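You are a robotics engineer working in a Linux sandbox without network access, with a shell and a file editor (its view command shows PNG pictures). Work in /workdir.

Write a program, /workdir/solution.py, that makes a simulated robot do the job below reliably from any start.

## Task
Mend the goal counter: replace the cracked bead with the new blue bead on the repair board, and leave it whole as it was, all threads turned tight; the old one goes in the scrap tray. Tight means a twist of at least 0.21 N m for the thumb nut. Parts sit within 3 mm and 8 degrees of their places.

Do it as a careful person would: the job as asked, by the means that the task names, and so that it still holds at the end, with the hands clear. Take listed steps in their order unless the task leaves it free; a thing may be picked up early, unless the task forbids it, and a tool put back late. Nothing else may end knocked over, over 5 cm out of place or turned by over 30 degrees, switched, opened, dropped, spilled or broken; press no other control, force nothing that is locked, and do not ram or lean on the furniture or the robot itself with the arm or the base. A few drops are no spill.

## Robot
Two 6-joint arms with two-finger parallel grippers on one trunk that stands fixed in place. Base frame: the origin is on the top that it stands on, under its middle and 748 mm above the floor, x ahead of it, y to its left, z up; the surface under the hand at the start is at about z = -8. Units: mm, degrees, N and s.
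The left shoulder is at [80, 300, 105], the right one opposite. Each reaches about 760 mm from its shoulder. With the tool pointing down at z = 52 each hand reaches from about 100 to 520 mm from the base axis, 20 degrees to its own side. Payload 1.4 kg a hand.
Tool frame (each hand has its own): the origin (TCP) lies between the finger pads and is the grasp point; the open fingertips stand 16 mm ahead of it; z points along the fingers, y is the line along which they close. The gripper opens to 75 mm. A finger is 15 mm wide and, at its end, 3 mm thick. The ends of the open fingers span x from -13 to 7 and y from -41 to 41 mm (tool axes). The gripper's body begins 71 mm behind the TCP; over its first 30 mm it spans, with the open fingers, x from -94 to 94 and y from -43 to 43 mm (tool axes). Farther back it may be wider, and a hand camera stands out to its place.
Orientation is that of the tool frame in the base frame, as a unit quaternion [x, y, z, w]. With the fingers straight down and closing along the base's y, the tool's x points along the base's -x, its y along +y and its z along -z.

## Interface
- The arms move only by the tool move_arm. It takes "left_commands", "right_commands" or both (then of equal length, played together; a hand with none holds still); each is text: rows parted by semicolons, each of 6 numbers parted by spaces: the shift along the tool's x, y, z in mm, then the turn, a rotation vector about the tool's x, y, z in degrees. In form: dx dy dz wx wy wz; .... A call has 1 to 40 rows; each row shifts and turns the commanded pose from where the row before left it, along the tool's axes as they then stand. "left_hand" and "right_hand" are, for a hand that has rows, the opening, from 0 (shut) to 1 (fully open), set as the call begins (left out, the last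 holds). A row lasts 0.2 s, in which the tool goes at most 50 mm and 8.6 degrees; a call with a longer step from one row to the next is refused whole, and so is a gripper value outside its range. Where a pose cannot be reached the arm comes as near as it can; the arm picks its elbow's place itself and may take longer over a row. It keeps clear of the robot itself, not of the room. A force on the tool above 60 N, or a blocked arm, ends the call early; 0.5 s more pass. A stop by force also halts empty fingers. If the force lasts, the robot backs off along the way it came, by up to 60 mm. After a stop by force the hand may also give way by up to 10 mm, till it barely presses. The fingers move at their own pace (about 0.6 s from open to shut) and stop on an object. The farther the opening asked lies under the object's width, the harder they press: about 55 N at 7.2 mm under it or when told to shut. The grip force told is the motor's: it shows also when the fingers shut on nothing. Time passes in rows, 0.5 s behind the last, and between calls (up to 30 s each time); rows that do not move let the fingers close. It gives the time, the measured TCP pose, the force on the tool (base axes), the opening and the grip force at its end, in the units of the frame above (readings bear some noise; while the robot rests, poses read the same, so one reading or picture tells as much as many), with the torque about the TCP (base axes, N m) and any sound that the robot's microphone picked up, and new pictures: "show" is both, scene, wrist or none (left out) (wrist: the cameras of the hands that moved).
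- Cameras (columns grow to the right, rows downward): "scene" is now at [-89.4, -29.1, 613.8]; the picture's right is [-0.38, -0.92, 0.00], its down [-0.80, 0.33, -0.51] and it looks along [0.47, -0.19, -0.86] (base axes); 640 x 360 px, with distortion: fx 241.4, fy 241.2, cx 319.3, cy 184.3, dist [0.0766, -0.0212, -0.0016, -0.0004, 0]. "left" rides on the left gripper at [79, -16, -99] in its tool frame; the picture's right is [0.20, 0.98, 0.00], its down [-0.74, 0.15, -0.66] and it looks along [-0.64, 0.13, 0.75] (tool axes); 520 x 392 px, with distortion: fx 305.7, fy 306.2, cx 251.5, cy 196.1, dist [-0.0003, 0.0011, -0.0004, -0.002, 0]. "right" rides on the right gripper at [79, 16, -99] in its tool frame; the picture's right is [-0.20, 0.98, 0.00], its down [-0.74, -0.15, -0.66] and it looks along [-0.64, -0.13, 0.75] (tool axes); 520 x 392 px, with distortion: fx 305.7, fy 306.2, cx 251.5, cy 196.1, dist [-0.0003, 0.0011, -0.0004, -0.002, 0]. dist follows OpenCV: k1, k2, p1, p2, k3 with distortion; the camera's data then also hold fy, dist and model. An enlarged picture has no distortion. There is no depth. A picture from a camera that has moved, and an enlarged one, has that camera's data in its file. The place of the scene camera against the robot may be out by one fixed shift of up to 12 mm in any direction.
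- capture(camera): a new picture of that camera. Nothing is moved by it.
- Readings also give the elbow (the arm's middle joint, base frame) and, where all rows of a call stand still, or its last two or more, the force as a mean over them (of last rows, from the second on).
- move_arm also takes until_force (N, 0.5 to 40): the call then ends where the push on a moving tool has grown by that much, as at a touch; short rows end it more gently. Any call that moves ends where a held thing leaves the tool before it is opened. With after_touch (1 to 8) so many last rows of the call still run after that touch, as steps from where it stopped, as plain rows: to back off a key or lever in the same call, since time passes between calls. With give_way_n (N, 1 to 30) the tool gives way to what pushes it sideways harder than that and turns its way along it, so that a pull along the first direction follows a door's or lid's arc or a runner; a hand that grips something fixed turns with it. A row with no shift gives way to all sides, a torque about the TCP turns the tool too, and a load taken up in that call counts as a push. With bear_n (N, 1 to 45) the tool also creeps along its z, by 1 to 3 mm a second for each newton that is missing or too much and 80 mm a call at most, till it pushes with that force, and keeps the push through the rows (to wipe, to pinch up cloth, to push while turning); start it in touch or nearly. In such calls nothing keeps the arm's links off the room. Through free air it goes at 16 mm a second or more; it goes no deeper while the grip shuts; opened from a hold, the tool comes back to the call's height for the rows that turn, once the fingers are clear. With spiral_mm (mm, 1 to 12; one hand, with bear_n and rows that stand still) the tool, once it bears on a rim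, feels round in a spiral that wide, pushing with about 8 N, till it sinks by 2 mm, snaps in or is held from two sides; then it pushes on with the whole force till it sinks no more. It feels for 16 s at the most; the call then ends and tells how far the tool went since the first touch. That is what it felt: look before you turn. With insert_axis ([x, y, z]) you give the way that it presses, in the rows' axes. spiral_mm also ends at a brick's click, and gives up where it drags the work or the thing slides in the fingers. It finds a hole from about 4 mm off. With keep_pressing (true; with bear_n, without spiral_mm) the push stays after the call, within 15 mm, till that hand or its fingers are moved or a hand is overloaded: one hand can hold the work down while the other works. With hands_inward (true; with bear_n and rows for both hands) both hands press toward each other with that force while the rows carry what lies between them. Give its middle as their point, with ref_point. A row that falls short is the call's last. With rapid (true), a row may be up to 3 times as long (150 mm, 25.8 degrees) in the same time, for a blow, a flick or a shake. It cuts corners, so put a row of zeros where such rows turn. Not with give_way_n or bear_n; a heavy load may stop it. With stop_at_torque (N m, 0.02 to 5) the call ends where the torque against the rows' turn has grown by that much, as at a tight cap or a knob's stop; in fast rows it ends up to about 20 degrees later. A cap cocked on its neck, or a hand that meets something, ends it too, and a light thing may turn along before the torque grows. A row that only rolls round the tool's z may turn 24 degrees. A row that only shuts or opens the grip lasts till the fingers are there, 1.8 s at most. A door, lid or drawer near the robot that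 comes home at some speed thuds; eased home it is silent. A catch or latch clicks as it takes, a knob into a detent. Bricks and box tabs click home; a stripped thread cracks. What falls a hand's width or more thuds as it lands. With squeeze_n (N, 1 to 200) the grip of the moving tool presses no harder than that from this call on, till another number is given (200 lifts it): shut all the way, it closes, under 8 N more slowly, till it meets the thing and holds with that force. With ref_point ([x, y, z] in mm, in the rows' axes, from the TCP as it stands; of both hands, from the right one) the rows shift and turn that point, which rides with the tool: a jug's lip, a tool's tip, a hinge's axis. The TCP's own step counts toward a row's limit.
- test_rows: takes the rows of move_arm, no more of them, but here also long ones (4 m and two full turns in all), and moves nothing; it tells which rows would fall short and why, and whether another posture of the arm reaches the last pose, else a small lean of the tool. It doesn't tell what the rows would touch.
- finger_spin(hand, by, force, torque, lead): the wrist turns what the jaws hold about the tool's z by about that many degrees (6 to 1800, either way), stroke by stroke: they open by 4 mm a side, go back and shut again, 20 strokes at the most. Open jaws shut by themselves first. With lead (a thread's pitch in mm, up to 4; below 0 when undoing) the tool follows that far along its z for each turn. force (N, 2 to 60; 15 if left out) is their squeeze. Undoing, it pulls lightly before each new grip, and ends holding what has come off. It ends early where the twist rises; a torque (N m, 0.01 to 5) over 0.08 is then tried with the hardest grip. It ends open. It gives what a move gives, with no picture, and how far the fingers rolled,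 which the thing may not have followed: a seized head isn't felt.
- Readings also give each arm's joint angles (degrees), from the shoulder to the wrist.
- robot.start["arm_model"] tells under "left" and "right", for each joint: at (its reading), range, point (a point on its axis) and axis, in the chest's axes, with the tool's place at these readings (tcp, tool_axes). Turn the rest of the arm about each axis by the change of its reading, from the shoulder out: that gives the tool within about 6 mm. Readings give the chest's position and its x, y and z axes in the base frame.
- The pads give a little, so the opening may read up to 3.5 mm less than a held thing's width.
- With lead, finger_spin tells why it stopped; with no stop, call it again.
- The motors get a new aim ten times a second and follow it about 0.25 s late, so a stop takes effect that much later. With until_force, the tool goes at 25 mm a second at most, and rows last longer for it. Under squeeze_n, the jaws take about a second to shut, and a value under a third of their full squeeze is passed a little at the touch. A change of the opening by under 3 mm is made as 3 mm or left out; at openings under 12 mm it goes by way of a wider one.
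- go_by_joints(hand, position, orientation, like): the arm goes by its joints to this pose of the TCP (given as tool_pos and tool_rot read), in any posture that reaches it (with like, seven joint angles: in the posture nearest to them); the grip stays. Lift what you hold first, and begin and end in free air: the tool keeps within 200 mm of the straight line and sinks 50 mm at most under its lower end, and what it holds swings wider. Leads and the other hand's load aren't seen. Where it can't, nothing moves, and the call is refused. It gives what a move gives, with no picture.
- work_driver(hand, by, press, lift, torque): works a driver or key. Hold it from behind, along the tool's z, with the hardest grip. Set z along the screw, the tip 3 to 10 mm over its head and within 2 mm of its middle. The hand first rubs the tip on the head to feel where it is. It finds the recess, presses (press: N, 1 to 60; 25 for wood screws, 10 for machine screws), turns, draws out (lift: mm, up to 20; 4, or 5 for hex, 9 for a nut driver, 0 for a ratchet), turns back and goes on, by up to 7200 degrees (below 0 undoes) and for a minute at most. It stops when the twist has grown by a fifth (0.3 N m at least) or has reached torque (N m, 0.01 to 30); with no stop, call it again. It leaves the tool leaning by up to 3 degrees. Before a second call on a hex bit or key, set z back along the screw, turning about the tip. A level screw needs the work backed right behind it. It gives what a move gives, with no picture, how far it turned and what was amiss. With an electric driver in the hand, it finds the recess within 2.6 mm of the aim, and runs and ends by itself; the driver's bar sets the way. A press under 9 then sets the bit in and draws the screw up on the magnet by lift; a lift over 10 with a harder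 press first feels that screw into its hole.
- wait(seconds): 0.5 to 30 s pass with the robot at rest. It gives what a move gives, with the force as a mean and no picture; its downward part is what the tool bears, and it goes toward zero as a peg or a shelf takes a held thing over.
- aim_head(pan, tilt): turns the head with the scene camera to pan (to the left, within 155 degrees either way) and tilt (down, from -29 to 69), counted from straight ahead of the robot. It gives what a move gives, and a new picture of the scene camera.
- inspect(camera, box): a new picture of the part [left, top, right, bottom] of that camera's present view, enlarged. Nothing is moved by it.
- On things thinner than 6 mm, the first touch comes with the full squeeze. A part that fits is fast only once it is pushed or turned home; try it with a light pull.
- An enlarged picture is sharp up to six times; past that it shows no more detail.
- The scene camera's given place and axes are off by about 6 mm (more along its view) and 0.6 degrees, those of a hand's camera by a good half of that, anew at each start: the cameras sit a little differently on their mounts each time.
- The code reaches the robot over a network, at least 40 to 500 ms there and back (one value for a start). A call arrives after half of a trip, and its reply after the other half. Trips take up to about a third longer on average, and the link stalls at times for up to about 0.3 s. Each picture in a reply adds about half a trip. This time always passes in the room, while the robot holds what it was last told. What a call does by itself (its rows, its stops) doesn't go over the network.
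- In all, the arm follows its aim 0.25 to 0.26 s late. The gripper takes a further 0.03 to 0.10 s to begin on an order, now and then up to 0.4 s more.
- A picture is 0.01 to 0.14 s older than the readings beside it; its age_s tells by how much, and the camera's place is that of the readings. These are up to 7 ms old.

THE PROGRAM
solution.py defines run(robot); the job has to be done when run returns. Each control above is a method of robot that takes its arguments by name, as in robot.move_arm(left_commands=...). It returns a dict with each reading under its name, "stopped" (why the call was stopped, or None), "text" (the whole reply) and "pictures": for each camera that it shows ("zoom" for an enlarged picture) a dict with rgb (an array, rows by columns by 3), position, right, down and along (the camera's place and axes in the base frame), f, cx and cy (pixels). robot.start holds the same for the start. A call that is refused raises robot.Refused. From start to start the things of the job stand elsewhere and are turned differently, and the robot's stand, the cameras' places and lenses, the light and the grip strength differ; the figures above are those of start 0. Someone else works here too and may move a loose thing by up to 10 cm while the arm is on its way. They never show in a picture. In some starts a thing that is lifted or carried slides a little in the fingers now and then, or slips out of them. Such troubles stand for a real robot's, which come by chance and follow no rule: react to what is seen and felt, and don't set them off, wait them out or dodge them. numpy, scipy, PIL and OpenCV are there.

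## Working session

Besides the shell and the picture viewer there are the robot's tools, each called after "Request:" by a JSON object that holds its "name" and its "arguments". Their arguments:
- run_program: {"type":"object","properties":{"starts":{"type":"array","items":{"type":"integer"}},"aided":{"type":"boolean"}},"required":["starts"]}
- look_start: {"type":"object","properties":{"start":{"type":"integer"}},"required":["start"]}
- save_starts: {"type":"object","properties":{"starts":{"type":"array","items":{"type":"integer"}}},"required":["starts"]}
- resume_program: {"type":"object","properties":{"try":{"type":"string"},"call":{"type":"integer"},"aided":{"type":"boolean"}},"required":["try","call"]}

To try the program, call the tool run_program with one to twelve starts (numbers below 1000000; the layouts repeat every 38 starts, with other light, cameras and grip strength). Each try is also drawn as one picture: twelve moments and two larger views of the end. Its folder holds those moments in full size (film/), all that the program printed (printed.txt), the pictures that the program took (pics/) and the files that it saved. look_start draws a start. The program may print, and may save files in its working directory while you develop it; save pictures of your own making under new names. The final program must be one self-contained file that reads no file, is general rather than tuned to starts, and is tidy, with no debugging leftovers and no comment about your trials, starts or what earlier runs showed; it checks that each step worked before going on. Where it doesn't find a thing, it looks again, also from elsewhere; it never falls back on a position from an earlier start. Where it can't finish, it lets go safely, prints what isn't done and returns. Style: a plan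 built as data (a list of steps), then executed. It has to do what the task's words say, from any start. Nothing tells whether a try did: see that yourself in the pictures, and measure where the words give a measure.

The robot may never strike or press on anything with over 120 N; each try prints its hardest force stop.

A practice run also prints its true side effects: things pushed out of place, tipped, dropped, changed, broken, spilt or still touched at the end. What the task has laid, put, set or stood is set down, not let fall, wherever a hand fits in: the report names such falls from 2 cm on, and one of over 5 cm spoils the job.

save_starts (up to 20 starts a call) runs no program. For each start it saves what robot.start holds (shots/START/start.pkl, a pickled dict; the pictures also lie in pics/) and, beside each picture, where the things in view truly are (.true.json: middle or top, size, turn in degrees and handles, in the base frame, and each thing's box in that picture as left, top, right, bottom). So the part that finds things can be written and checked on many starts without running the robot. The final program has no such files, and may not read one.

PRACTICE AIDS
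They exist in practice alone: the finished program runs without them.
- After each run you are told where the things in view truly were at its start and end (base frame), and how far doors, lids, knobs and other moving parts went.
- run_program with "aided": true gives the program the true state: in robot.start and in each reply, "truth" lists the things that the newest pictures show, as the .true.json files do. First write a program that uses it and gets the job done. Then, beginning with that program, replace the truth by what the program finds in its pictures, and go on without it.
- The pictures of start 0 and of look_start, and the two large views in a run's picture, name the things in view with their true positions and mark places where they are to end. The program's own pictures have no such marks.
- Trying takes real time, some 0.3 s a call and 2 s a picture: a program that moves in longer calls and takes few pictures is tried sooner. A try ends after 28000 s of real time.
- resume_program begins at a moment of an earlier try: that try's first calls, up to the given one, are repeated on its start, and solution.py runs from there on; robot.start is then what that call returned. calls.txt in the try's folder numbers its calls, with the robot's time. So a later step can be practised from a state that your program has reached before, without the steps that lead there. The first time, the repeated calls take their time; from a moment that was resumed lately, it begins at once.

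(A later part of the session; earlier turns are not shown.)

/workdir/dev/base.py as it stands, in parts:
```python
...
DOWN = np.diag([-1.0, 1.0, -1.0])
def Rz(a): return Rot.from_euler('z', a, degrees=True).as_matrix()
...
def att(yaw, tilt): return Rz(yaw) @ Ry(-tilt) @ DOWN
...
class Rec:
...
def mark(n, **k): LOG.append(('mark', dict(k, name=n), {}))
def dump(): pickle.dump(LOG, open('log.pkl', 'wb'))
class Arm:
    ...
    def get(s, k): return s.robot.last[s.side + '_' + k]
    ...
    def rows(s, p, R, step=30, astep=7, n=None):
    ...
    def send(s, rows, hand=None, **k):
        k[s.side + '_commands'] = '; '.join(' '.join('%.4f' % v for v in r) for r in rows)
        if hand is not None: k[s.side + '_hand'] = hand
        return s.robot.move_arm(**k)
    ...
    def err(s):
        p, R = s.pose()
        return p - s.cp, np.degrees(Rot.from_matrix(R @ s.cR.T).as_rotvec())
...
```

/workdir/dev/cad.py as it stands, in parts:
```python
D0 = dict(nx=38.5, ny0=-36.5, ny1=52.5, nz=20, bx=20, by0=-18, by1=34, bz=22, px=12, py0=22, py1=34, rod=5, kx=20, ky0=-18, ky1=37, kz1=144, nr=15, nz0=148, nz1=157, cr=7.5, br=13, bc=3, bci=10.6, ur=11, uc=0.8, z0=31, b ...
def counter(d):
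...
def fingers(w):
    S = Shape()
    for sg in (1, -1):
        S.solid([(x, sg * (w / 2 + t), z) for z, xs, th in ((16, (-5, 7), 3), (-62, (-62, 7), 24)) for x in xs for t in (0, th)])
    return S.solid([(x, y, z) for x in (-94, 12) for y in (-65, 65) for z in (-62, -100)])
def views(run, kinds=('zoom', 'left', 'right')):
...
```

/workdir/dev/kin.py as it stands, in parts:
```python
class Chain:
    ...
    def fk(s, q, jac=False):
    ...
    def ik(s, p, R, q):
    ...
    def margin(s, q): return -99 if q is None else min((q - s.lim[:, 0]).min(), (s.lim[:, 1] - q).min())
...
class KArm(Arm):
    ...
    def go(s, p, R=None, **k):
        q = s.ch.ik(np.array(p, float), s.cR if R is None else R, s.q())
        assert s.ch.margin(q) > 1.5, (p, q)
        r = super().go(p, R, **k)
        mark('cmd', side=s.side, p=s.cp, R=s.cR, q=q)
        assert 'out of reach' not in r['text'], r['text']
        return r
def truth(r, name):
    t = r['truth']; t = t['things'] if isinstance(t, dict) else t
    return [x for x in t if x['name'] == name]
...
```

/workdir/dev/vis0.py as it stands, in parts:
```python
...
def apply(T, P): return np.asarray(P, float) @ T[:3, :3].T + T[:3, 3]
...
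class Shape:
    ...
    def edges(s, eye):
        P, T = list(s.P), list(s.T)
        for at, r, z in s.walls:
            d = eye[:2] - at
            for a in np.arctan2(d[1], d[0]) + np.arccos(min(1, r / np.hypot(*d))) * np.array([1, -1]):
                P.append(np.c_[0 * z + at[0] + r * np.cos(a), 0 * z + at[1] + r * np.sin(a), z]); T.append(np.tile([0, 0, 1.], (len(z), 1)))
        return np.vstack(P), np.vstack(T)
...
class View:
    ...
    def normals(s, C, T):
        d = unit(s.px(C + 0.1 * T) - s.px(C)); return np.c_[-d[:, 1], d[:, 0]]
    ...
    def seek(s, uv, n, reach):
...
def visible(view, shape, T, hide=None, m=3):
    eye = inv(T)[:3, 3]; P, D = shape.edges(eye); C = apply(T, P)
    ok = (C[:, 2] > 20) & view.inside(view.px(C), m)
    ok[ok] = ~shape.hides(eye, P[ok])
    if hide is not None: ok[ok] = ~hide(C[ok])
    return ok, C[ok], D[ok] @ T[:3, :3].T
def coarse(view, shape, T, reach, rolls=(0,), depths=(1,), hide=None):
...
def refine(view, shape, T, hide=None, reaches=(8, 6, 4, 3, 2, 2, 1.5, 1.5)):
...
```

View /workdir/pics/m.png

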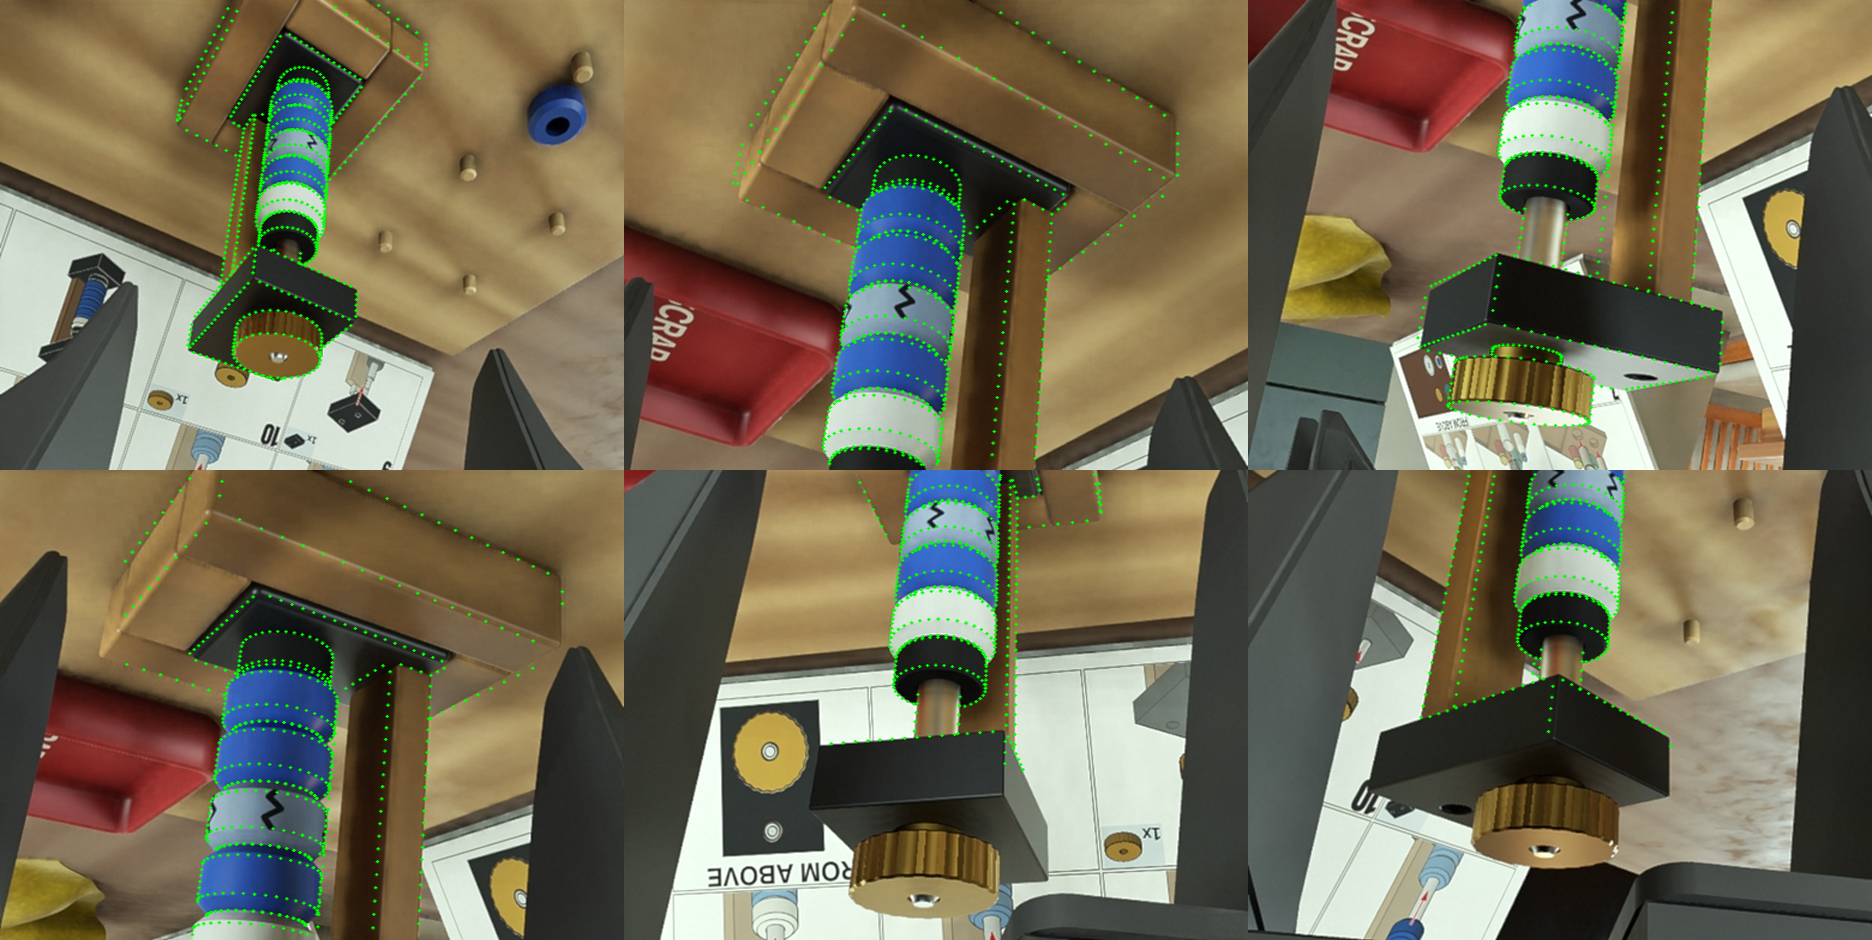

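```bash
cd /workdir && sed -i 's/for y in (-65, 65) for z in (-62, -100)/for y in (-65, 65) for z in (-74, -100)/' dev/cad.py && cat >> dev/cad.py <<'E'
def fitdims(V, build, D, keys, reaches=(6, 5, 4, 3, 2.5, 2, 2, 2)):
    D = dict(D); D00 = dict(D)
    for reach in reaches:
        S = build(D); SS = [build(dict(D, **{k: D[k] + 0.01})) for k in keys]
        H = np.eye(len(keys)) * 1.0; b = np.zeros(len(keys))
        for v in V:
            v.fit, q = refine(v, S, v.fit, v.hide, (reach, reach))
            T = v.fit; ok, C, Dd = visible(v, S, T, v.hide); n = v.normals(C, Dd); uv = v.px(C)
            d, w = v.seek(uv, n, reach); W = w / (1 + (d / (0.5 * reach)) ** 2) ** 2
            g = np.c_[n * v.f, -(n * v.f * C[:, :2]).sum(1) / C[:, 2]] / C[:, 2:]
            J = np.c_[g, np.cross(C - C.mean(0), g)]; eye = inv(T)[:3, 3]
            K = np.array([((v.px(apply(T, s2.edges(eye)[0][ok])) - uv) * n).sum(1) / 0.01 for s2 in SS]).T
            K = K - J @ np.linalg.solve(J.T @ (J * W[:, None]) + np.diag([.05] * 3 + [500] * 3), J.T @ (K * W[:, None]))
            H += K.T @ (K * W[:, None]); b += K.T @ (W * d)
        for k, x in zip(keys, np.linalg.solve(H, b)): D[k] += 1.3 * x
    print(' '.join('%s=%.2f(%.2f)' % (k, D[k], e) for k, e in zip(keys, np.sqrt(np.diag(np.linalg.inv(H))))))
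    return D
E
cat > t.py <<'E'
for f in ('base','kin','vis0','cad'): exec(open(f'dev/{f}.py').read())
np.set_printoptions(precision=2,suppress=True,linewidth=200,sign=' ',floatmode='fixed')
V,B,s,X,ch=views('runs/009_start4',('zoom',))
V=V[:19]
for v,T in zip(V,pickle.load(open('dev/fit9.pkl','rb'))): v.fit=T
D=dict(D0,py0=23,px=11,nx=38,ny0=-36,ny1=52)
D=fitdims(V,counter,D,[k for k in D0 if k not in ('z0',)])
S=counter(D)
out={}
for run in ('009_start4','008_start4','008_start0','008_start9'):
  V,B,s,X,ch=views('runs/'+run,('zoom',) if '009' in run else ('left','right'))
  print(run);out[run]=[]
  for v in V[:19 if '009' in run else -4]:
    T=inv(v.T)@B;T[:3,3]/=s
    T=coarse(v,S,T,int(v.f[0]*0.12),(-6,-4,-2,0,2,4,6),(0.96,1,1.04),v.hide)
    T,q=refine(v,S,T,v.hide,(4,3,2,2,1.5,1.5));v.fit=T
    T=T.copy();T[:3,3]*=s
    E=B@inv(T)@inv(X); N=v.T@inv(X)
    q0=ch.ik(N[:3,3],N[:3,:3],np.array(v.q)[ch.USED]);q1=ch.ik(E[:3,3],E[:3,:3],q0)
    out[run].append((N,E,q0,v.f[0]))
    if '009' not in run or v.f[0]<650: print('%.2f'%q,E[:3,3]-N[:3,3],np.degrees(Rot.from_matrix(E[:3,:3]@N[:3,:3].T).as_rotvec()),q0.round().astype(int),q1-q0)
E
python3 t.py
```

```text
nx=37.81(0.04) ny0=-35.40(0.05) ny1=51.79(0.10) nz=20.13(0.05) bx=20.38(0.04) by0=-18.79(0.05) by1=32.31(0.12) bz=22.53(0.04) px=11.47(0.03) py0=23.96(0.04) py1=33.73(0.05) rod=4.96(0.04) kx=19.71(0.03) ky0=-17.60(0.05) ky1=36.63(0.10) kz1=143.77(0.04) nr=15.00(0.03) nz0=148.17(0.05) nz1=156.70(0.05) cr=7.65(0.07) br=13.00(0.01) bc=2.45(0.01) bci=10.31(0.03) ur=10.67(0.02) uc=0.38(0.02) bh=13.94(0.01)
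009_start4
0.50 [ 2.67  4.94 -2.62] [ 2.45 -0.02 -1.21] [ 21 -13  96  76  90  -1] [ 0.24  0.71 -0.03  0.16  1.82 -1.70]
0.44 [ 1.21  7.69 -1.47] [ 2.46 -0.46 -1.31] [ 36  -6  93  81 108  57] [-0.10 -0.18  0.63 -0.02  1.94 -1.94]
0.48 [ 2.77  1.14 -2.33] [ 2.13  0.35 -1.35] [  6  -6  93  82  72 -57] [ 1.03  1.13 -0.65  0.34  1.97 -0.75]
0.47 [ 2.79 -0.11 -3.18] [ 2.29  0.57 -1.57] [  1  -8 112  66  63 -67] [ 1.45  1.49 -0.98  0.36  2.23 -0.55]
0.46 [ 4.12 -0.61 -2.31] [ 2.11  0.37 -2.13] [  1  -7 125  51  63 -67] [ 1.39  1.82 -1.47  0.62  1.93 -1.25]
0.50 [ 4.27  5.79 -2.68] [ 2.53  0.08 -0.65] [ 21 -30 144  32  89  -1] [-0.29  1.65 -0.53 -0.15  1.42 -2.09]
0.48 [ 4.62  5.31 -1.55] [ 2.20 -0.03 -1.51] [ 21  -9 115  63  90   0] [-0.02  1.24 -0.68  0.18  1.76 -1.88]
0.50 [-0.27  7.52 -2.34] [ 2.48 -0.45 -2.00] [  31    2  104   71   99   74] [ 0.19 -0.05  0.49  0.10  2.28 -1.94]
0.49 [ 2.63  4.64 -2.50] [ 2.56 -0.14 -1.29] [ 22 -13  98  76  91   1] [ 0.44  0.67  0.03  0.08  2.04 -1.57]
008_start4
0.43 [ 2.31  5.75 -1.92] [ 2.35 -0.06 -1.33] [ 21 -13  96  76  90  -1] [ 0.01  0.58 -0.10  0.30  1.61 -2.02]
0.39 [ 0.10  7.70 -1.00] [ 2.39 -0.64 -1.84] [ 36  -6  93  81 108  56] [ 0.06 -0.58  0.89 -0.18  1.89 -2.34]
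0.43 [ 2.15  2.12 -1.67] [ 2.05  0.36 -0.96] [  6  -7  93  81  72 -56] [ 0.78  0.98 -0.66  0.46  1.91 -0.61]
0.53 [ 3.15  2.64 -2.69] [ 2.42  0.04 -1.26] [ 13  -1  92  75  65 -58] [ 0.65  1.34 -1.15  0.93  2.13 -1.25]
0.48 [ 1.91  4.87 -2.15] [ 2.73  0.25 -1.38] [ 21  -9 100  59  89  -2] [ 0.21  1.02 -0.72  0.92  1.60 -2.21]
0.46 [-0.57  6.24 -0.16] [ 2.68 -0.04 -1.43] [ 28  -2  92  73 115  57] [ 0.23 -0.17  0.46  0.06  1.95 -2.02]
0.46 [ 1.80  4.35 -1.37] [ 2.60  0.10 -0.73] [ 22   1  89  72  91   2] [ 0.44  0.91 -0.70  0.82  2.16 -1.02]
0.49 [-0.37  4.57 -3.70] [ 3.14  0.66 -0.36] [ 22 -18 111  49  91   1] [ 0.72  0.98 -0.54  1.30  2.35 -1.31]
0.46 [ 1.96  3.82 -2.45] [ 2.40 -0.59 -0.49] [ 21 -24 111  61  90   0] [ 0.69  0.22  0.38 -0.29  2.19 -1.12]
0.41 [ 1.34  5.40 -2.63] [ 2.63  0.50 -0.91] [ 21 -26 129  49  90   0] [ 0.16  1.21 -0.42  0.62  1.67 -1.70]
0.46 [ 1.92  5.97 -3.16] [ 2.78  0.29 -0.96] [ 22 -30 145  34  90   0] [ 0.01  1.38 -0.32  0.19  1.61 -2.10]
0.44 [ 4.99  3.35 -1.45] [ 2.04 -0.93 -1.12] [ 22  -8 114  62  91   0] [ 0.44  0.63 -0.16 -0.62  2.04 -1.15]
0.42 [ 2.44  4.27 -1.71] [ 2.52 -0.29 -1.27] [ 21 -13  98  75  90   0] [ 0.55  0.59 -0.09  0.13  2.07 -1.51]
008_start0
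0.44 [-4.16  7.81  1.14] [ 1.32 -5.29  1.16] [ 20 -18 100  77  89  -1] [ 3.17 -5.03  4.04 -4.40  1.49  1.54]
0.38 [ 0.20  0.38 -0.52] [-0.20 -5.82  1.03] [  4 -11  98  82  72 -57] [ 0.50 -5.17  4.74 -5.15  0.48 -0.70]
0.44 [-6.47 16.09 -2.23] [ 2.20 -4.08  1.04] [ 37 -12  98  82 108  57] [ 4.93 -2.99  3.41 -3.74  1.74  3.78]
0.47 [-6.75 13.00 -0.59] [ 1.79 -4.37  1.13] [ 29  -6  97  76 115  60] [ 3.76 -3.98  4.33 -3.86  1.36  2.62]
0.51 [-4.38  7.77  3.71] [ 0.91 -5.16  0.79] [ 21 -14 105  60  91   2] [ 2.83 -4.76  4.31 -4.63  2.00  1.15]
0.48 [-0.05  4.79  0.44] [ 0.22 -5.96  0.66] [ 12  -6  97  74  65 -57] [ 1.77 -5.09  5.27 -6.34  1.44  0.75]
0.49 [-3.39  6.56  0.33] [ 1.20 -5.09  1.04] [20 -4 94 72 89 -2] [ 1.99 -4.98  5.24 -5.45  0.99  0.63]
0.52 [-5.59  5.77  5.54] [ 0.55 -5.17  0.92] [ 20 -23 114  51  89   0] [ 2.85 -4.93  3.87 -3.95  2.31  0.57]
0.46 [-3.32  7.38  3.28] [ 1.15 -5.60  1.21] [ 20 -29 115  64  90   0] [ 3.50 -5.17  3.61 -4.06  2.10  1.36]
0.43 [-4.24  5.76  2.09] [ 0.77 -5.17  1.28] [ 20 -32 132  52  90   0] [ 3.45 -5.65  3.47 -2.88  2.16  1.25]
0.42 [-3.83  5.61  3.73] [ 0.72 -4.97  1.05] [ 20 -36 141  42  90   0] [ 3.43 -5.67  3.09 -2.27  2.35  1.27]
0.45 [-1.99  7.90 -3.35] [ 1.57 -5.87  1.43] [ 21 -11 113  69  91   0] [ 2.68 -5.49  5.11 -5.63  1.01  1.05]
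008_start9
0.42 [ 7.23 -2.37 -2.26] [-0.70  0.47  1.26] [ -5 -18  95  82  90   0] [ 0.41  1.63 -0.59 -0.52 -0.01  1.79]
0.51 [ 2.71 -6.88 -1.61] [-0.32  1.06  0.90] [-14  -6  93  79  65 -58] [ 1.67  0.69 -0.29 -0.46  0.58  2.77]
0.51 [ 5.68 -0.35 -2.50] [-0.68  0.87  0.01] [ -6 -14 101  65  88  -2] [-0.17  1.87 -1.09  0.16 -0.59  0.14]
0.51 [ 4.18  5.69 -1.55] [-0.25  0.39 -0.07] [  3  -7  93  78 116  58] [-1.50  0.90 -0.48 -0.73 -0.67 -1.60]
0.49 [ 5.86 -0.46 -2.86] [-0.54  0.97  1.34] [-5 -5 90 76 91  2] [-0.04  2.01 -1.34  0.37 -0.03  1.38]
0.50 [ 4.51 -1.06 -1.81] [-0.75  0.51  0.04] [ -5 -24 110  55  90   0] [-0.11  1.33 -0.60 -0.15 -0.59  0.37]
0.45 [ 4.89 -1.84 -1.29] [-0.53  0.14  1.74] [ -5 -29 110  68  90   0] [ 0.75  1.03 -0.23 -0.59  0.83  2.40]
0.41 [ 4.76 -1.95 -2.63] [-0.47  1.08  0.82] [ -5 -33 129  56  90   0] [ 0.61  2.12 -0.66 -0.34  0.32  1.45]
0.41 [ 5.20 -1.29 -2.28] [-0.42  1.16  0.35] [ -5 -37 139  46  90   0] [ 0.41  2.60 -0.90 -0.51  0.12  0.81]
0.40 [ 7.63 -1.91 -3.32] [-0.40  0.17  0.98] [ -5 -13 112  71  90   0] [ 0.31  1.75 -0.60 -0.94 -0.14  1.34]
0.41 [ 5.94 -2.00 -2.74] [-0.51  0.56  1.47] [ -5 -15  91  85  90   0] [ 0.39  1.40 -0.40 -0.40  0.15  1.91]
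```

```bash
cd /workdir && cat > dev/arm1.py <<'E'
def pose(R=np.eye(3), p=(0, 0, 0)):
    T = np.eye(4); T[:3, :3] = R; T[:3, 3] = p; return T
class FArm(KArm):
    def __init__(s, robot, side):
        super().__init__(robot, side)
        s.cR = DOWN.copy()
        s.x = np.c_[np.zeros(6), [.5, 1, 1.1, .9, .7, .8]]; s.P = np.tile(np.diag([.7, .3]) ** 2, (6, 1, 1))
    def qm(s):
        q = s.q(); p, R, J = s.ch.fk(q, True); pm, Rm = s.pose()
        w = np.r_[[1 / .05] * 3, [1 / .0006] * 3]; J = np.radians(J) * w[:, None]
        e = np.r_[pm - p, Rot.from_matrix(Rm @ R.T).as_rotvec()] * w
        return q + np.linalg.solve(J.T @ J + np.eye(6) / .06 ** 2, J.T @ e)
    def move(s, p, R, step=25, astep=6, rest=4, **k):
        q0 = s.qm(); p0, R0 = s.ch.fk(q0); rv = Rot.from_matrix(R0.T @ R).as_rotvec()
        n = int(max(2, np.ceil(1.5 * np.linalg.norm(p - p0) / step), np.ceil(1.5 * np.degrees(np.linalg.norm(rv)) / astep)))
        Q = [q0]
        for t in np.arange(1, n + 1) / n:
            t = t * t * (3 - 2 * t)
            q = s.ch.ik(p0 + t * (p - p0), R0 @ Rot.from_rotvec(rv * t).as_matrix(), Q[-1])
            assert s.ch.margin(q) > 2.5
            Q.append(q)
        Q = np.array(Q); V = np.diff(Q, axis=0); rows = []
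        big = np.abs(V).sum(0) > 0.05
        for q, v in zip(Q[1:], V):
            qc = q + s.x[:, 0] + s.x[:, 1] * np.sign(v) * big
            rows += s.rows(*s.ch.fk(qc), step=48, astep=8.4)
        rows += [np.zeros(6)] * rest
        r = s.send(rows, **k)
        q1 = s.qm(); sg = np.sign(V[-1])
        run = np.array([np.abs(V[max([0] + [i + 1 for i in range(n) if V[i, j] * sg[j] < 0]):, j].sum()) for j in range(6)]) + sg * (q1 - Q[-1])
        for j in range(6):
            s.P[j] += np.diag([1, .3]) * (0.0005 + 0.0005 * np.abs(V).sum())
            if big[j] and run[j] > 0.12:
                h = np.array([1, sg[j]]); K = s.P[j] @ h / (h @ s.P[j] @ h + .12 ** 2)
                s.x[j] += K * (qc[j] - q1[j] - h @ s.x[j]); s.P[j] -= np.outer(K, h @ s.P[j])
        mark('fm', q0=q0, Q=Q, qc=qc, q1=q1, x=s.x.copy(), p=p, pm=s.pose()[0], run=run, sg=sg * big, F=s.get('mean force') if rest > 1 else None, M=s.get('moment'))
        if 'out of reach' in r['text']: raise RuntimeError(r['text'])
        return r
E
cat > dev/e5.py <<'E'
def run(robot):
    robot = Rec(robot)
    try:
        b = truth(robot.start, 'repair board')[0]
        s = b['size'][0] / 460; c = np.array(b['centre'][:2] + [b['foot_top_z'][0] + 9.5 * s]); B = Rz(b['yaw'])
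        side = 'left' if c[1] > -30 else 'right'; sg = 1 if side == 'left' else -1
        A = FArm(robot, side)
        az = lambda p: np.degrees(np.arctan2(p[1] - 300 * sg, p[0] - 60))
        p = A.cp.copy()
        A.go([p[0], p[1], 165], att(0, 8)); A.go([p[0], p[1], 235], att(az(p), 30), hand=1)
        rng = np.random.default_rng(1)
        top = 158 * s
        def shot(): robot.inspect(camera=side, box=[110, 0, 400, 219])
        n = 0
        while n < 22:
            dy = rng.uniform(-55, 55); back = rng.uniform(0, 100); lat = rng.uniform(-40, 40)
            y = az(c) + dy
            try: A.move(c + Rz(y) @ [-back, lat, top + rng.uniform(38, 50)], att(y, rng.uniform(14, 30)))
            except AssertionError: continue
            shot(); n += 1
        y = az(c)
        A.move(c + Rz(y) @ [-70, 0, top + 45], att(y, 22)); shot()
        for z, dy, t in ((150, 0, 20), (120, 30, 20), (90, 35, 15), (80, 0, 10), (90, -35, 15), (130, -30, 20), (160, 0, 20), (top + 45, 0, 22)):
            A.move(c + Rz(y + dy) @ [-70, 0, z], att(y + dy, t)); robot.inspect(camera=side, box=[70, 30, 440, 309])
        p = c + Rz(y) @ [-20, 0, top + 42]
        for i in range(24):
            A.move(p + rng.normal(0, 1.5, 3) * (1, 2, 1), att(y, 22)); shot()
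    finally:
        dump()
E
cat dev/base.py dev/kin.py dev/arm1.py dev/e5.py > solution.py
```

```text
(no output)
```

Request:
{"name": "run_program", "arguments": {"starts": [4,0,13], "aided": true}}

```text
start 4: the program ran to its end; ended at 157 s after 112 calls; force stops 0; side effects: none; picture: runs/010_start4/film.png
truly, at the start (base frame, mm): blue bead middle [344.0, 190.0, 39.0], turned -91.0 degrees; blue bead middle [344.0, 190.0, 52.0], turned -91.0 degrees; blue bead middle [301.0, 293.0, 10.0], turned -57.0 degrees; blue bead middle [344.0, 190.0, 78.0], turned -91.0 degrees; white bead middle [344.0, 190.0, 91.0], turned -91.0 degrees; rubber bumper middle [344.0, 190.0, 102.0], turned -91.0 degrees; end bracket middle [353.0, 190.0, 132.0], turned -91.0 degrees; thumb nut middle [344.0, 190.0, 144.0], turned -91.0 degrees; cracked bead middle [344.0, 190.0, 65.0], turned -91.0 degrees; scrap top [314.0, 49.0, 7.0], turned -91.0 degrees; linen napkin middle [357.0, -332.0, 11.0], its own corners [[379.0, -318.0, -5.0], [394.0, -416.0, -2.0], [415.0, -410.0, 16.0], [372.0, -199.0, -5.0]], 28% lying open; counter frame middle [352.0, 190.0, 77.0], turned -91.0 degrees; repair board middle [344.0, 190.0, 8.0], turned -91.0 degrees; guest tray leaflet middle [605.0, -364.0, 127.0], turned -91.0 degrees; goal counter leaflet middle [607.0, 199.0, 127.0], turned -92.0 degrees; scrap tray middle [314.0, 49.0, 13.0], turned -91.0 degrees
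truly, at the end (base frame, mm): blue bead middle [344.0, 190.0, 39.0], turned -91.0 degrees; blue bead middle [344.0, 190.0, 52.0], turned -91.0 degrees; blue bead middle [301.0, 293.0, 10.0], turned -57.0 degrees; blue bead middle [344.0, 190.0, 78.0], turned -91.0 degrees; white bead middle [344.0, 190.0, 91.0], turned -91.0 degrees; rubber bumper middle [344.0, 190.0, 102.0], turned -91.0 degrees; end bracket middle [353.0, 190.0, 132.0], turned -91.0 degrees; thumb nut middle [344.0, 190.0, 144.0], turned -91.0 degrees; cracked bead middle [344.0, 190.0, 65.0], turned -91.0 degrees; scrap top [314.0, 49.0, 7.0], turned -91.0 degrees; linen napkin middle [357.0, -332.0, 11.0], its own corners [[379.0, -318.0, -5.0], [394.0, -416.0, -2.0], [415.0, -410.0, 16.0], [372.0, -199.0, -5.0]], 28% lying open; counter frame middle [352.0, 190.0, 77.0], turned -91.0 degrees; repair board middle [344.0, 190.0, 8.0], turned -91.0 degrees; guest tray leaflet middle [605.0, -364.0, 127.0], turned -91.0 degrees; scrap tray middle [314.0, 49.0, 13.0], turned -91.0 degrees; goal counter leaflet middle [607.0, 199.0, 127.0], turned -92.0 degrees

start 0: the program ran to its end; ended at 157 s after 112 calls; force stops 0; side effects: none; picture: runs/010_start0/film.png
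truly, at the start (base frame, mm): blue bead middle [323.0, -203.0, 37.0], turned -43.0 degrees; blue bead middle [323.0, -203.0, 50.0], turned -43.0 degrees; blue bead middle [157.0, -182.0, 7.0], turned 107.0 degrees; blue bead middle [323.0, -203.0, 77.0], turned -43.0 degrees; white bead middle [323.0, -203.0, 90.0], turned -43.0 degrees; rubber bumper middle [323.0, -203.0, 101.0], turned -43.0 degrees; end bracket middle [329.0, -196.0, 131.0], turned -43.0 degrees; thumb nut middle [323.0, -203.0, 144.0], turned -43.0 degrees; cracked bead middle [323.0, -203.0, 63.0], turned -43.0 degrees; scrap top [409.0, -321.0, 5.0], turned -43.0 degrees; scrap tray middle [409.0, -321.0, 12.0], turned -43.0 degrees; counter frame middle [328.0, -197.0, 76.0], turned -43.0 degrees; repair board middle [323.0, -203.0, 6.0], turned -43.0 degrees; goal counter leaflet middle [500.0, -11.0, 125.0], turned -44.0 degrees; linen napkin middle [720.0, -541.0, 9.0], its own corners [[724.0, -515.0, -7.0], [807.0, -569.0, -5.0], [817.0, -550.0, 13.0], [631.0, -441.0, -7.0]], 28% lying open
truly, at the end (base frame, mm): blue bead middle [323.0, -203.0, 37.0], turned -43.0 degrees; blue bead middle [323.0, -203.0, 50.0], turned -43.0 degrees; blue bead middle [157.0, -182.0, 7.0], turned 107.0 degrees; blue bead middle [323.0, -203.0, 77.0], turned -43.0 degrees; white bead middle [323.0, -203.0, 90.0], turned -43.0 degrees; rubber bumper middle [323.0, -203.0, 101.0], turned -43.0 degrees; end bracket middle [329.0, -196.0, 131.0], turned -43.0 degrees; thumb nut middle [323.0, -203.0, 144.0], turned -43.0 degrees; cracked bead middle [323.0, -203.0, 63.0], turned -43.0 degrees; scrap top [409.0, -321.0, 5.0], turned -43.0 degrees; counter frame middle [328.0, -197.0, 76.0], turned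 -43.0 degrees; repair board middle [323.0, -203.0, 6.0], turned -43.0 degrees; scrap tray middle [409.0, -321.0, 12.0], turned -43.0 degrees; goal counter leaflet middle [500.0, -11.0, 125.0], turned -44.0 degrees

start 13: the program ran to its end; ended at 131 s after 112 calls; force stops 0; side effects: none; picture: runs/010_start13/film.png
truly, at the start (base frame, mm): blue bead middle [343.0, 234.0, 48.0], turned -94.0 degrees; blue bead middle [343.0, 234.0, 63.0], turned -94.0 degrees; blue bead middle [312.0, 423.0, 16.0], turned 89.0 degrees; blue bead middle [343.0, 234.0, 92.0], turned -94.0 degrees; white bead middle [343.0, 234.0, 107.0], turned -94.0 degrees; rubber bumper middle [343.0, 234.0, 119.0], turned -94.0 degrees; end bracket middle [353.0, 233.0, 152.0], turned -94.0 degrees; thumb nut middle [343.0, 234.0, 167.0], turned -94.0 degrees; cracked bead middle [343.0, 234.0, 78.0], turned -94.0 degrees; scrap top [300.0, 79.0, 13.0], turned -94.0 degrees; counter frame middle [351.0, 233.0, 92.0], turned -94.0 degrees; linen napkin middle [327.0, -288.0, 16.0], its own corners [[350.0, -275.0, 0.0], [359.0, -373.0, 2.0], [380.0, -369.0, 20.0], [349.0, -156.0, 0.0]], 28% lying open; repair board middle [343.0, 234.0, 15.0], turned -94.0 degrees; guest tray leaflet middle [572.0, -334.0, 132.0], turned -94.0 degrees; goal counter leaflet middle [614.0, 223.0, 132.0], turned -94.0 degrees; scrap tray middle [300.0, 79.0, 19.0], turned -94.0 degrees
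truly, at the end (base frame, mm): blue bead middle [343.0, 234.0, 48.0], turned -94.0 degrees; blue bead middle [343.0, 234.0, 63.0], turned -94.0 degrees; blue bead middle [312.0, 423.0, 16.0], turned 89.0 degrees; blue bead middle [343.0, 234.0, 92.0], turned -94.0 degrees; white bead middle [343.0, 234.0, 107.0], turned -94.0 degrees; rubber bumper middle [343.0, 234.0, 119.0], turned -94.0 degrees; end bracket middle [353.0, 233.0, 152.0], turned -94.0 degrees; thumb nut middle [343.0, 234.0, 167.0], turned -94.0 degrees; cracked bead middle [343.0, 234.0, 78.0], turned -94.0 degrees; scrap top [300.0, 79.0, 13.0], turned -94.0 degrees; linen napkin middle [327.0, -288.0, 16.0], its own corners [[350.0, -275.0, 0.0], [359.0, -373.0, 2.0], [380.0, -369.0, 20.0], [349.0, -156.0, 0.0]], 28% lying open; counter frame middle [352.0, 233.0, 92.0], turned -94.0 degrees; guest tray leaflet middle [572.0, -334.0, 132.0], turned -94.0 degrees; repair board middle [343.0, 234.0, 15.0], turned -94.0 degrees; scrap tray middle [300.0, 79.0, 19.0], turned -94.0 degrees; goal counter leaflet middle [614.0, 223.0, 132.0], turned -94.0 degrees
```

```bash
cd /workdir && cat >> dev/cad.py <<'E'
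D1 = dict(D0, nx=37.8, ny0=-35.6, ny1=51.8, bx=20.3, by0=-18.5, by1=33, bz=22.3, px=11.5, py0=24, py1=33.75, kx=19.75, ky0=-17.7, ky1=36.7, kz1=143.85, nz0=148.2, nz1=156.8, bc=2.5, bci=10.4, ur=10.7, uc=0.35, bh=13.97)
E
cat > t.py <<'E'
for f in ('base','kin','vis0','cad'): exec(open(f'dev/{f}.py').read())
np.set_printoptions(precision=2,suppress=True,linewidth=200,sign=' ',floatmode='fixed')
S=counter(D1);out={}
for run in ('010_start4','010_start0','010_start13'):
  L=pickle.load(open('runs/'+run+'/log.pkl','rb'))
  M=[k for n,k,r in L if n=='mark' and k['name']=='fm']
  e=np.array([m['pm']-m['p'] for m in M])
  print(run,'big rms',np.sqrt((e[5:31]**2).mean(0)),'small rms',np.sqrt((e[32:]**2).mean(0)),np.abs(e[32:]).max(0),'\n c',M[-1]['x'][:,0],'d',M[-1]['x'][:,1],'d big',M[30]['x'][:,1])
  V,B,s,X,ch=views('runs/'+run,('zoom',));o=[]
  for v,m in zip(V,M):
    T=inv(v.T)@B;T[:3,3]/=s
    T=coarse(v,S,T,int(v.f[0]*0.12),(-6,-4,-2,0,2,4,6),(0.96,1,1.04),v.hide)
    T,q=refine(v,S,T,v.hide,(6,4,3,2,2,2,1.5,1.5,1.5));v.fit=T
    T=T.copy();T[:3,3]*=s
    o.append(dict(m,E=B@inv(T)@inv(X),N=v.T@inv(X),qual=q))
  out[run]=(o,X,L[0][2],'left' if B[1,3]>-30 else 'right',B)
pickle.dump(out,open('dev/err.pkl','wb'))
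for m in o[31:]:
    print(m['Q'][-1]-m['q0'],m['q1']-m['Q'][-1],m['pm']-m['p'],m['E'][:3,3]-m['N'][:3,3],np.degrees(Rot.from_matrix(m['E'][:3,:3]@m['N'][:3,:3].T).as_rotvec()))
E
python3 t.py
```

```text
010_start4 big rms [ 1.04  0.85  1.17] small rms [ 0.63  0.82  0.73] [ 1.24  2.88  1.97] 
 c [ 0.78 -0.89  1.33 -1.11  0.85  0.13] d [ 0.30  0.77  0.86  0.82  0.37  0.56] d big [ 0.22  0.66  0.65  0.76  0.53  0.56]
010_start0 big rms [ 1.18  0.97  1.27] small rms [ 0.60  0.48  0.67] [ 1.57  0.93  2.06] 
 c [ 1.12 -1.36  1.67 -1.30  1.16  0.29] d [ 0.41  0.67  0.88  0.68  0.61  0.66] d big [ 0.35  0.50  0.69  0.60  0.64  0.67]
010_start13 big rms [ 1.70  1.65  1.72] small rms [ 0.95  0.81  1.47] [ 2.17  2.06  3.77] 
 c [-0.59 -0.99  0.50 -0.42 -0.90 -0.66] d [ 0.45  0.73  0.83  0.57  0.67  0.66] d big [ 0.35  0.48  1.13  0.56  0.63  0.59]
[ 0.43  9.76 -6.77 -3.25  0.24  0.57] [-0.06 -0.22  0.38 -0.20  0.02 -0.18] [-0.46  0.59 -0.73] [-1.51  0.06  0.82] [ 1.27 -0.05 -2.47]
[-0.45 -0.23  0.30 -0.02 -0.21 -0.29] [-0.17  0.17  0.46  0.08 -0.22 -0.33] [-1.10  0.64 -3.03] [-1.42 -1.11  0.68] [ 1.28 -0.09 -2.60]
[-0.81 -0.28 -0.75  0.33 -0.14 -0.57] [ 0.10  0.28 -0.57  0.09  0.09  0.34] [ 1.52 -0.81  1.57] [-1.78 -1.22  0.38] [ 1.33 -0.05 -2.63]
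[ 0.46  0.12  0.36 -0.29  0.12  0.18] [-0.04  0.17 -0.13  0.25  0.15  0.06] [-0.24  0.62 -0.28] [-1.71  0.22  0.67] [ 1.24 -0.07 -2.43]
[ 0.11 -0.12 -0.16  0.00 -0.12  0.00] [ 0.01  0.10 -0.38 -0.01 -0.15 -0.17] [ 1.12 -0.62  1.47] [-1.23  0.37  0.49] [ 1.42 -0.06 -2.31]
[-0.21 -0.54  1.07 -0.24  0.08 -0.02] [-0.06  0.33 -0.05  0.26  0.13  0.06] [-0.18  0.66 -1.43] [-1.86 -1.49  0.57] [ 1.18 -0.02 -2.68]
[ 1.22 -0.03 -0.28 -0.23  0.31  1.02] [-0.24  0.03 -0.81  0.16 -0.18 -0.34] [ 1.66  0.46  3.77] [-1.57  0.09  0.51] [ 1.25 -0.05 -2.50]
[ 0.20  0.89 -0.18 -0.09  0.17  0.31] [-0.10  0.25  0.13  0.13 -0.15 -0.17] [-0.36  0.28 -1.85] [-1.75  0.17  0.82] [ 1.18 -0.04 -2.49]
[-0.38 -1.47  0.65  0.32 -0.04 -0.28] [-0.32  0.55 -0.58  0.31 -0.04 -0.16] [ 1.58  1.16  0.24] [-1.81 -1.48  0.61] [ 1.23 -0.08 -2.67]
[ 0.59  0.04  0.32 -0.64  0.14  0.41] [ 0.11 -0.08 -0.13  0.50 -0.14  0.43] [-2.17 -0.75  0.54] [-1.40  0.15  0.71] [ 1.18 -0.05 -2.50]
[-1.05  0.39 -0.77  0.09 -0.21 -1.30] [ 0.38 -0.09  0.32 -0.05  0.11  0.49] [-1.17 -1.63 -1.17] [-1.81 -0.88  0.75] [ 1.30 -0.09 -2.64]
[ 0.50 -0.14  0.64 -0.69  0.22  0.32] [ 0.17 -0.00  0.14  0.04 -0.02  0.19] [-0.74 -0.87 -0.72] [-1.25  0.14  0.49] [ 1.25 -0.02 -2.47]
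[-0.62 -0.18 -0.03  0.02 -0.15 -0.61] [ 0.04 -0.20 -0.06  0.04 -0.11 -0.03] [-0.51 -0.37  1.13] [-1.66 -1.07  0.43] [ 1.37 -0.06 -2.62]
[ 1.13  0.64 -0.64  0.21  0.55  1.12] [-0.13 -0.17  0.40 -0.19 -0.12 -0.10] [-0.48  0.47 -1.06] [-1.43 -0.02  0.56] [ 1.21 -0.09 -2.49]
[-0.14 -0.16 -0.05  0.16  0.02 -0.15] [-0.25  0.09  0.08 -0.01 -0.08  0.03] [ 0.24  0.88 -0.77] [-1.73 -1.43  0.47] [ 1.19 -0.02 -2.71]
[-1.02  0.19 -0.15 -0.20 -0.39 -1.20] [ 0.04 -0.03  0.17 -0.16  0.07 -0.16] [ 0.20  0.08 -0.55] [-1.90 -1.15  0.82] [ 1.35 -0.07 -2.58]
[-1.49 -0.88  0.34  0.57 -0.61 -1.18] [ 0.47  0.13 -0.06 -0.28  0.23  0.31] [ 1.18 -2.06 -0.03] [-1.33 -1.15  0.70] [ 1.30 -0.09 -2.64]
[ 2.03  0.20  0.07 -0.07  0.70  2.01] [-0.20 -0.09  0.41 -0.15 -0.24 -0.26] [-0.51  0.60 -1.54] [-1.58  0.35  0.88] [ 1.21 -0.10 -2.46]
[-0.41 -0.24  0.06 -0.00  0.01 -0.31] [ 0.07  0.10  0.16  0.01 -0.04  0.22] [-0.39 -0.55 -1.22] [-1.61 -1.27  0.36] [ 1.18 -0.04 -2.69]
[-0.82  0.38  0.25 -0.90 -0.24 -0.91] [-0.09  0.12  0.26 -0.33  0.09 -0.07] [ 1.04  0.57 -1.54] [-1.68 -1.09  1.03] [ 1.32 -0.09 -2.61]
[ 1.91  0.34 -2.04  1.65  0.59  1.75] [-0.15 -0.15 -0.03 -0.14 -0.27 -0.08] [ 0.31 -0.09  0.92] [-1.43 -0.05  0.59] [ 1.22 -0.09 -2.47]
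[-1.31 -0.38  1.28 -0.58 -0.27 -1.27] [ 0.05 -0.19 -0.15  0.16  0.12 -0.06] [-0.57  0.31  1.49] [-1.64 -1.06  0.55] [ 1.36 -0.03 -2.54]
[-1.16  0.51 -0.12 -0.20 -0.53 -0.96] [-0.04 -0.13  0.07 -0.11  0.10 -0.15] [ 0.13  0.60  0.29] [-1.89 -1.04  0.64] [ 1.37 -0.06 -2.62]
[ 1.96  0.17 -0.49  0.47  0.62  1.92] [-0.02  0.02  0.23 -0.18  0.16 -0.13] [ 0.32  0.58 -1.08] [-1.60  0.06  0.55] [ 1.22 -0.07 -2.49]
```

```bash
cd /workdir && cat > dev/e6.py <<'E'
def run(robot):
    robot = Rec(robot)
    try:
        A = FArm(robot, 'left')
        p = A.cp.copy()
        A.go([p[0], p[1], 165], att(0, 8)); A.go([p[0], p[1], 235], att(0, 30), hand=1)
        A.move(np.array([340, 380, 200.]), att(15, 25))
        q = A.ch.ik(A.cp, A.cR, A.q())
        for sg in (1, -1, 1):
            for i in range(40):
                q = q + sg * 0.12 * np.array([1, 1, -1, 1, 1, 1])
                A.send(A.rows(*A.ch.fk(q)) + [np.zeros(6)] * 2)
                mark('sw', qc=q, q=A.qm(), F=A.get('mean force'), M=A.get('moment'))
    finally:
        dump()
E
cat dev/base.py dev/kin.py dev/arm1.py dev/e6.py > solution.py
cat > t2.py <<'E'
for f in ('base','kin','vis0','cad'): exec(open(f'dev/{f}.py').read())
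np.set_printoptions(precision=2,suppress=True,linewidth=200,sign=' ',floatmode='fixed')
out=pickle.load(open('dev/err.pkl','rb'))
def skew(v): return np.cross(np.eye(3),v)
for run,(o,X,st,side,B) in out.items():
    ch=Chain(st,side);print(run)
    rows=[]
    for m in o:
        p,R,J=ch.fk(m['q1'],True);J=np.radians(J);J[3:]=np.degrees(J[3:])
        y=np.r_[m['E'][:3,3]-m['N'][:3,3],np.degrees(Rot.from_matrix(m['E'][:3,:3]@m['N'][:3,:3].T).as_rotvec())]
        Z=np.zeros((3,3));d=p-B[:3,3]-[0,0,180]
        q=np.radians(m['q1']);dq=np.radians(m['q1']-o[-1]['q1'])
        F=dict(shift=np.eye(6)[:,:3],wrot=np.eye(6)[:,3:],cam=np.vstack([R,Z]),crot=np.vstack([Z,R]),joint=J,play=J*m['sg'],scale=np.r_[d+R@X[:3,3],0,0,0][:,None]/100,
           yaw=np.r_[np.radians(np.cross([0,0,1],d)),0,0,1][:,None],gain=J*dq,quad=J*dq**2,lin=np.vstack([np.kron(np.eye(3),d/100),np.zeros((3,9))]),rlin=np.vstack([np.zeros((3,9)),np.kron(np.eye(3),d/100)]))
        rows.append((y,F))
    for keys in (['shift','wrot'],['shift','wrot','cam','crot','scale','play'],['shift','wrot','cam','crot','scale','play','lin'],['shift','wrot','cam','crot','scale','play','lin','rlin'],['shift','yaw','joint','cam','crot','scale','play'],['shift','yaw','joint','cam','crot','scale','play','gain'],['shift','yaw','joint','cam','crot','scale','play','wrot'],['shift','yaw','joint','cam','crot','scale','play','wrot','gain']):
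        w=np.tile([1,1,1,3,3,3],len(rows))
        A=np.vstack([np.hstack([F[k] for k in keys]) for y,F in rows]);Y=np.concatenate([y for y,F in rows])
        x=np.linalg.solve(A.T@(A*w[:,None]**2)+0.03*np.eye(A.shape[1]),A.T@(Y*w**2))
        r=(Y-A@x).reshape(-1,6)[:32]
        print(' '.join(keys[2:]).ljust(45),np.sqrt((r**2).mean(0)))
        if keys[-1]=='wrot' and len(keys)>2:
            i=0
            for k in keys: n=F[k].shape[1];print('   ',k,x[i:i+n],end='');i+=n
            print()
E
python3 t2.py
```

```text
010_start4
                                              [ 0.92  2.06  0.56  0.23  0.32  0.37]
cam crot scale play                           [ 0.43  0.49  0.47  0.19  0.27  0.29]
cam crot scale play lin                       [ 0.31  0.35  0.38  0.19  0.27  0.29]
cam crot scale play lin rlin                  [ 0.31  0.35  0.37  0.10  0.15  0.27]
joint cam crot scale play                     [ 0.35  0.39  0.23  0.13  0.16  0.26]
joint cam crot scale play gain                [ 0.35  0.40  0.23  0.13  0.15  0.26]
joint cam crot scale play wrot                [ 0.32  0.39  0.27  0.12  0.17  0.25]
    shift [ 4.06 -1.69 -5.05]    yaw [-0.02]    joint [ 0.61  0.14 -0.46  1.61  1.65 -1.58]    cam [-1.94  2.45 -1.93]    crot [ 0.18 -0.10 -0.30]    scale [ 0.01]    play [-0.15 -0.04 -0.03 -0.02 -0.06 -0.01]    wrot [ 0.35 -0.49  0.11]
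joint cam crot scale play wrot gain           [ 0.32  0.39  0.25  0.12  0.16  0.26]
010_start0
                                              [ 1.99  3.64  1.74  0.61  0.65  0.24]
cam crot scale play                           [ 1.44  1.18  1.61  0.35  0.50  0.22]
cam crot scale play lin                       [ 0.86  0.52  1.41  0.36  0.49  0.22]
cam crot scale play lin rlin                  [ 0.86  0.52  1.41  0.14  0.47  0.21]
joint cam crot scale play                     [ 0.79  0.43  0.71  0.15  0.51  0.23]
joint cam crot scale play gain                [ 0.79  0.43  0.67  0.15  0.47  0.24]
joint cam crot scale play wrot                [ 0.81  0.44  0.65  0.12  0.50  0.21]
    shift [-14.41  -4.61  -2.92]    yaw [-1.57]    joint [ 1.67  0.01  0.28 -4.60 -0.17 -0.87]    cam [ 2.65 -0.37 -2.07]    crot [-0.26  0.18 -0.58]    scale [ 0.51]    play [-0.14  0.05 -0.03 -0.03 -0.08 -0.08]    wrot [-0.29 -1.22 -0.66]
joint cam crot scale play wrot gain           [ 0.79  0.44  0.62  0.12  0.46  0.23]
010_start13
                                              [ 0.74  0.85  0.38  0.36  0.42  0.22]
cam crot scale play                           [ 0.48  0.41  0.31  0.16  0.09  0.19]
cam crot scale play lin                       [ 0.32  0.41  0.21  0.16  0.09  0.19]
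cam crot scale play lin rlin                  [ 0.32  0.41  0.21  0.09  0.07  0.17]
joint cam crot scale play                     [ 0.33  0.46  0.33  0.13  0.08  0.19]
joint cam crot scale play gain                [ 0.32  0.43  0.30  0.12  0.07  0.17]
joint cam crot scale play wrot                [ 0.33  0.46  0.29  0.13  0.09  0.17]
    shift [ 1.14 -0.30 -3.82]    yaw [ 0.14]    joint [ 0.02  0.02 -0.50  0.89 -0.60 -1.26]    cam [-0.92  0.17 -2.68]    crot [-0.30 -0.37  1.12]    scale [-0.07]    play [-0.15 -0.03 -0.02 -0.03 -0.08 -0.02]    wrot [ 0.62  0.00 -0.36]
joint cam crot scale play wrot gain           [ 0.33  0.43  0.27  0.12  0.08  0.14]
```

Request:
{"name": "run_program", "arguments": {"starts": [13], "aided": true}}

```text
start 13: the program ran to its end; ended at 143 s after 123 calls; force stops 0; side effects: none; picture: runs/011_start13/film.png
truly, at the start (base frame, mm): blue bead middle [343.0, 234.0, 48.0], turned -94.0 degrees; blue bead middle [343.0, 234.0, 63.0], turned -94.0 degrees; blue bead middle [312.0, 423.0, 16.0], turned 89.0 degrees; blue bead middle [343.0, 234.0, 92.0], turned -94.0 degrees; white bead middle [343.0, 234.0, 107.0], turned -94.0 degrees; rubber bumper middle [343.0, 234.0, 119.0], turned -94.0 degrees; end bracket middle [353.0, 233.0, 152.0], turned -94.0 degrees; thumb nut middle [343.0, 234.0, 167.0], turned -94.0 degrees; cracked bead middle [343.0, 234.0, 78.0], turned -94.0 degrees; scrap top [300.0, 79.0, 13.0], turned -94.0 degrees; counter frame middle [351.0, 233.0, 92.0], turned -94.0 degrees; linen napkin middle [327.0, -288.0, 16.0], its own corners [[350.0, -275.0, 0.0], [359.0, -373.0, 2.0], [380.0, -369.0, 20.0], [349.0, -156.0, 0.0]], 28% lying open; repair board middle [343.0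, 234.0, 15.0], turned -94.0 degrees; guest tray leaflet middle [572.0, -334.0, 132.0], turned -94.0 degrees; goal counter leaflet middle [614.0, 223.0, 132.0], turned -94.0 degrees; scrap tray middle [300.0, 79.0, 19.0], turned -94.0 degrees
truly, at the end (base frame, mm): blue bead middle [343.0, 234.0, 48.0], turned -94.0 degrees; blue bead middle [343.0, 234.0, 63.0], turned -94.0 degrees; blue bead middle [312.0, 423.0, 16.0], turned 89.0 degrees; blue bead middle [343.0, 234.0, 92.0], turned -94.0 degrees; white bead middle [343.0, 234.0, 107.0], turned -94.0 degrees; rubber bumper middle [343.0, 234.0, 119.0], turned -94.0 degrees; end bracket middle [353.0, 233.0, 152.0], turned -94.0 degrees; thumb nut middle [343.0, 234.0, 167.0], turned -94.0 degrees; cracked bead middle [343.0, 234.0, 78.0], turned -94.0 degrees; scrap top [300.0, 79.0, 13.0], turned -94.0 degrees; linen napkin middle [327.0, -288.0, 16.0], its own corners [[350.0, -275.0, 0.0], [359.0, -373.0, 2.0], [380.0, -369.0, 20.0], [349.0, -156.0, 0.0]], 28% lying open; guest tray leaflet middle [572.0, -334.0, 132.0], turned -94.0 degrees; counter frame middle [351.0, 233.0, 92.0], turned -94.0 degrees; repair board middle [343.0, 234.0, 15.0], turned -94.0 degrees; goal counter leaflet middle [614.0, 223.0, 132.0], turned -94.0 degrees; scrap tray middle [300.0, 79.0, 19.0], turned -94.0 degrees
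```

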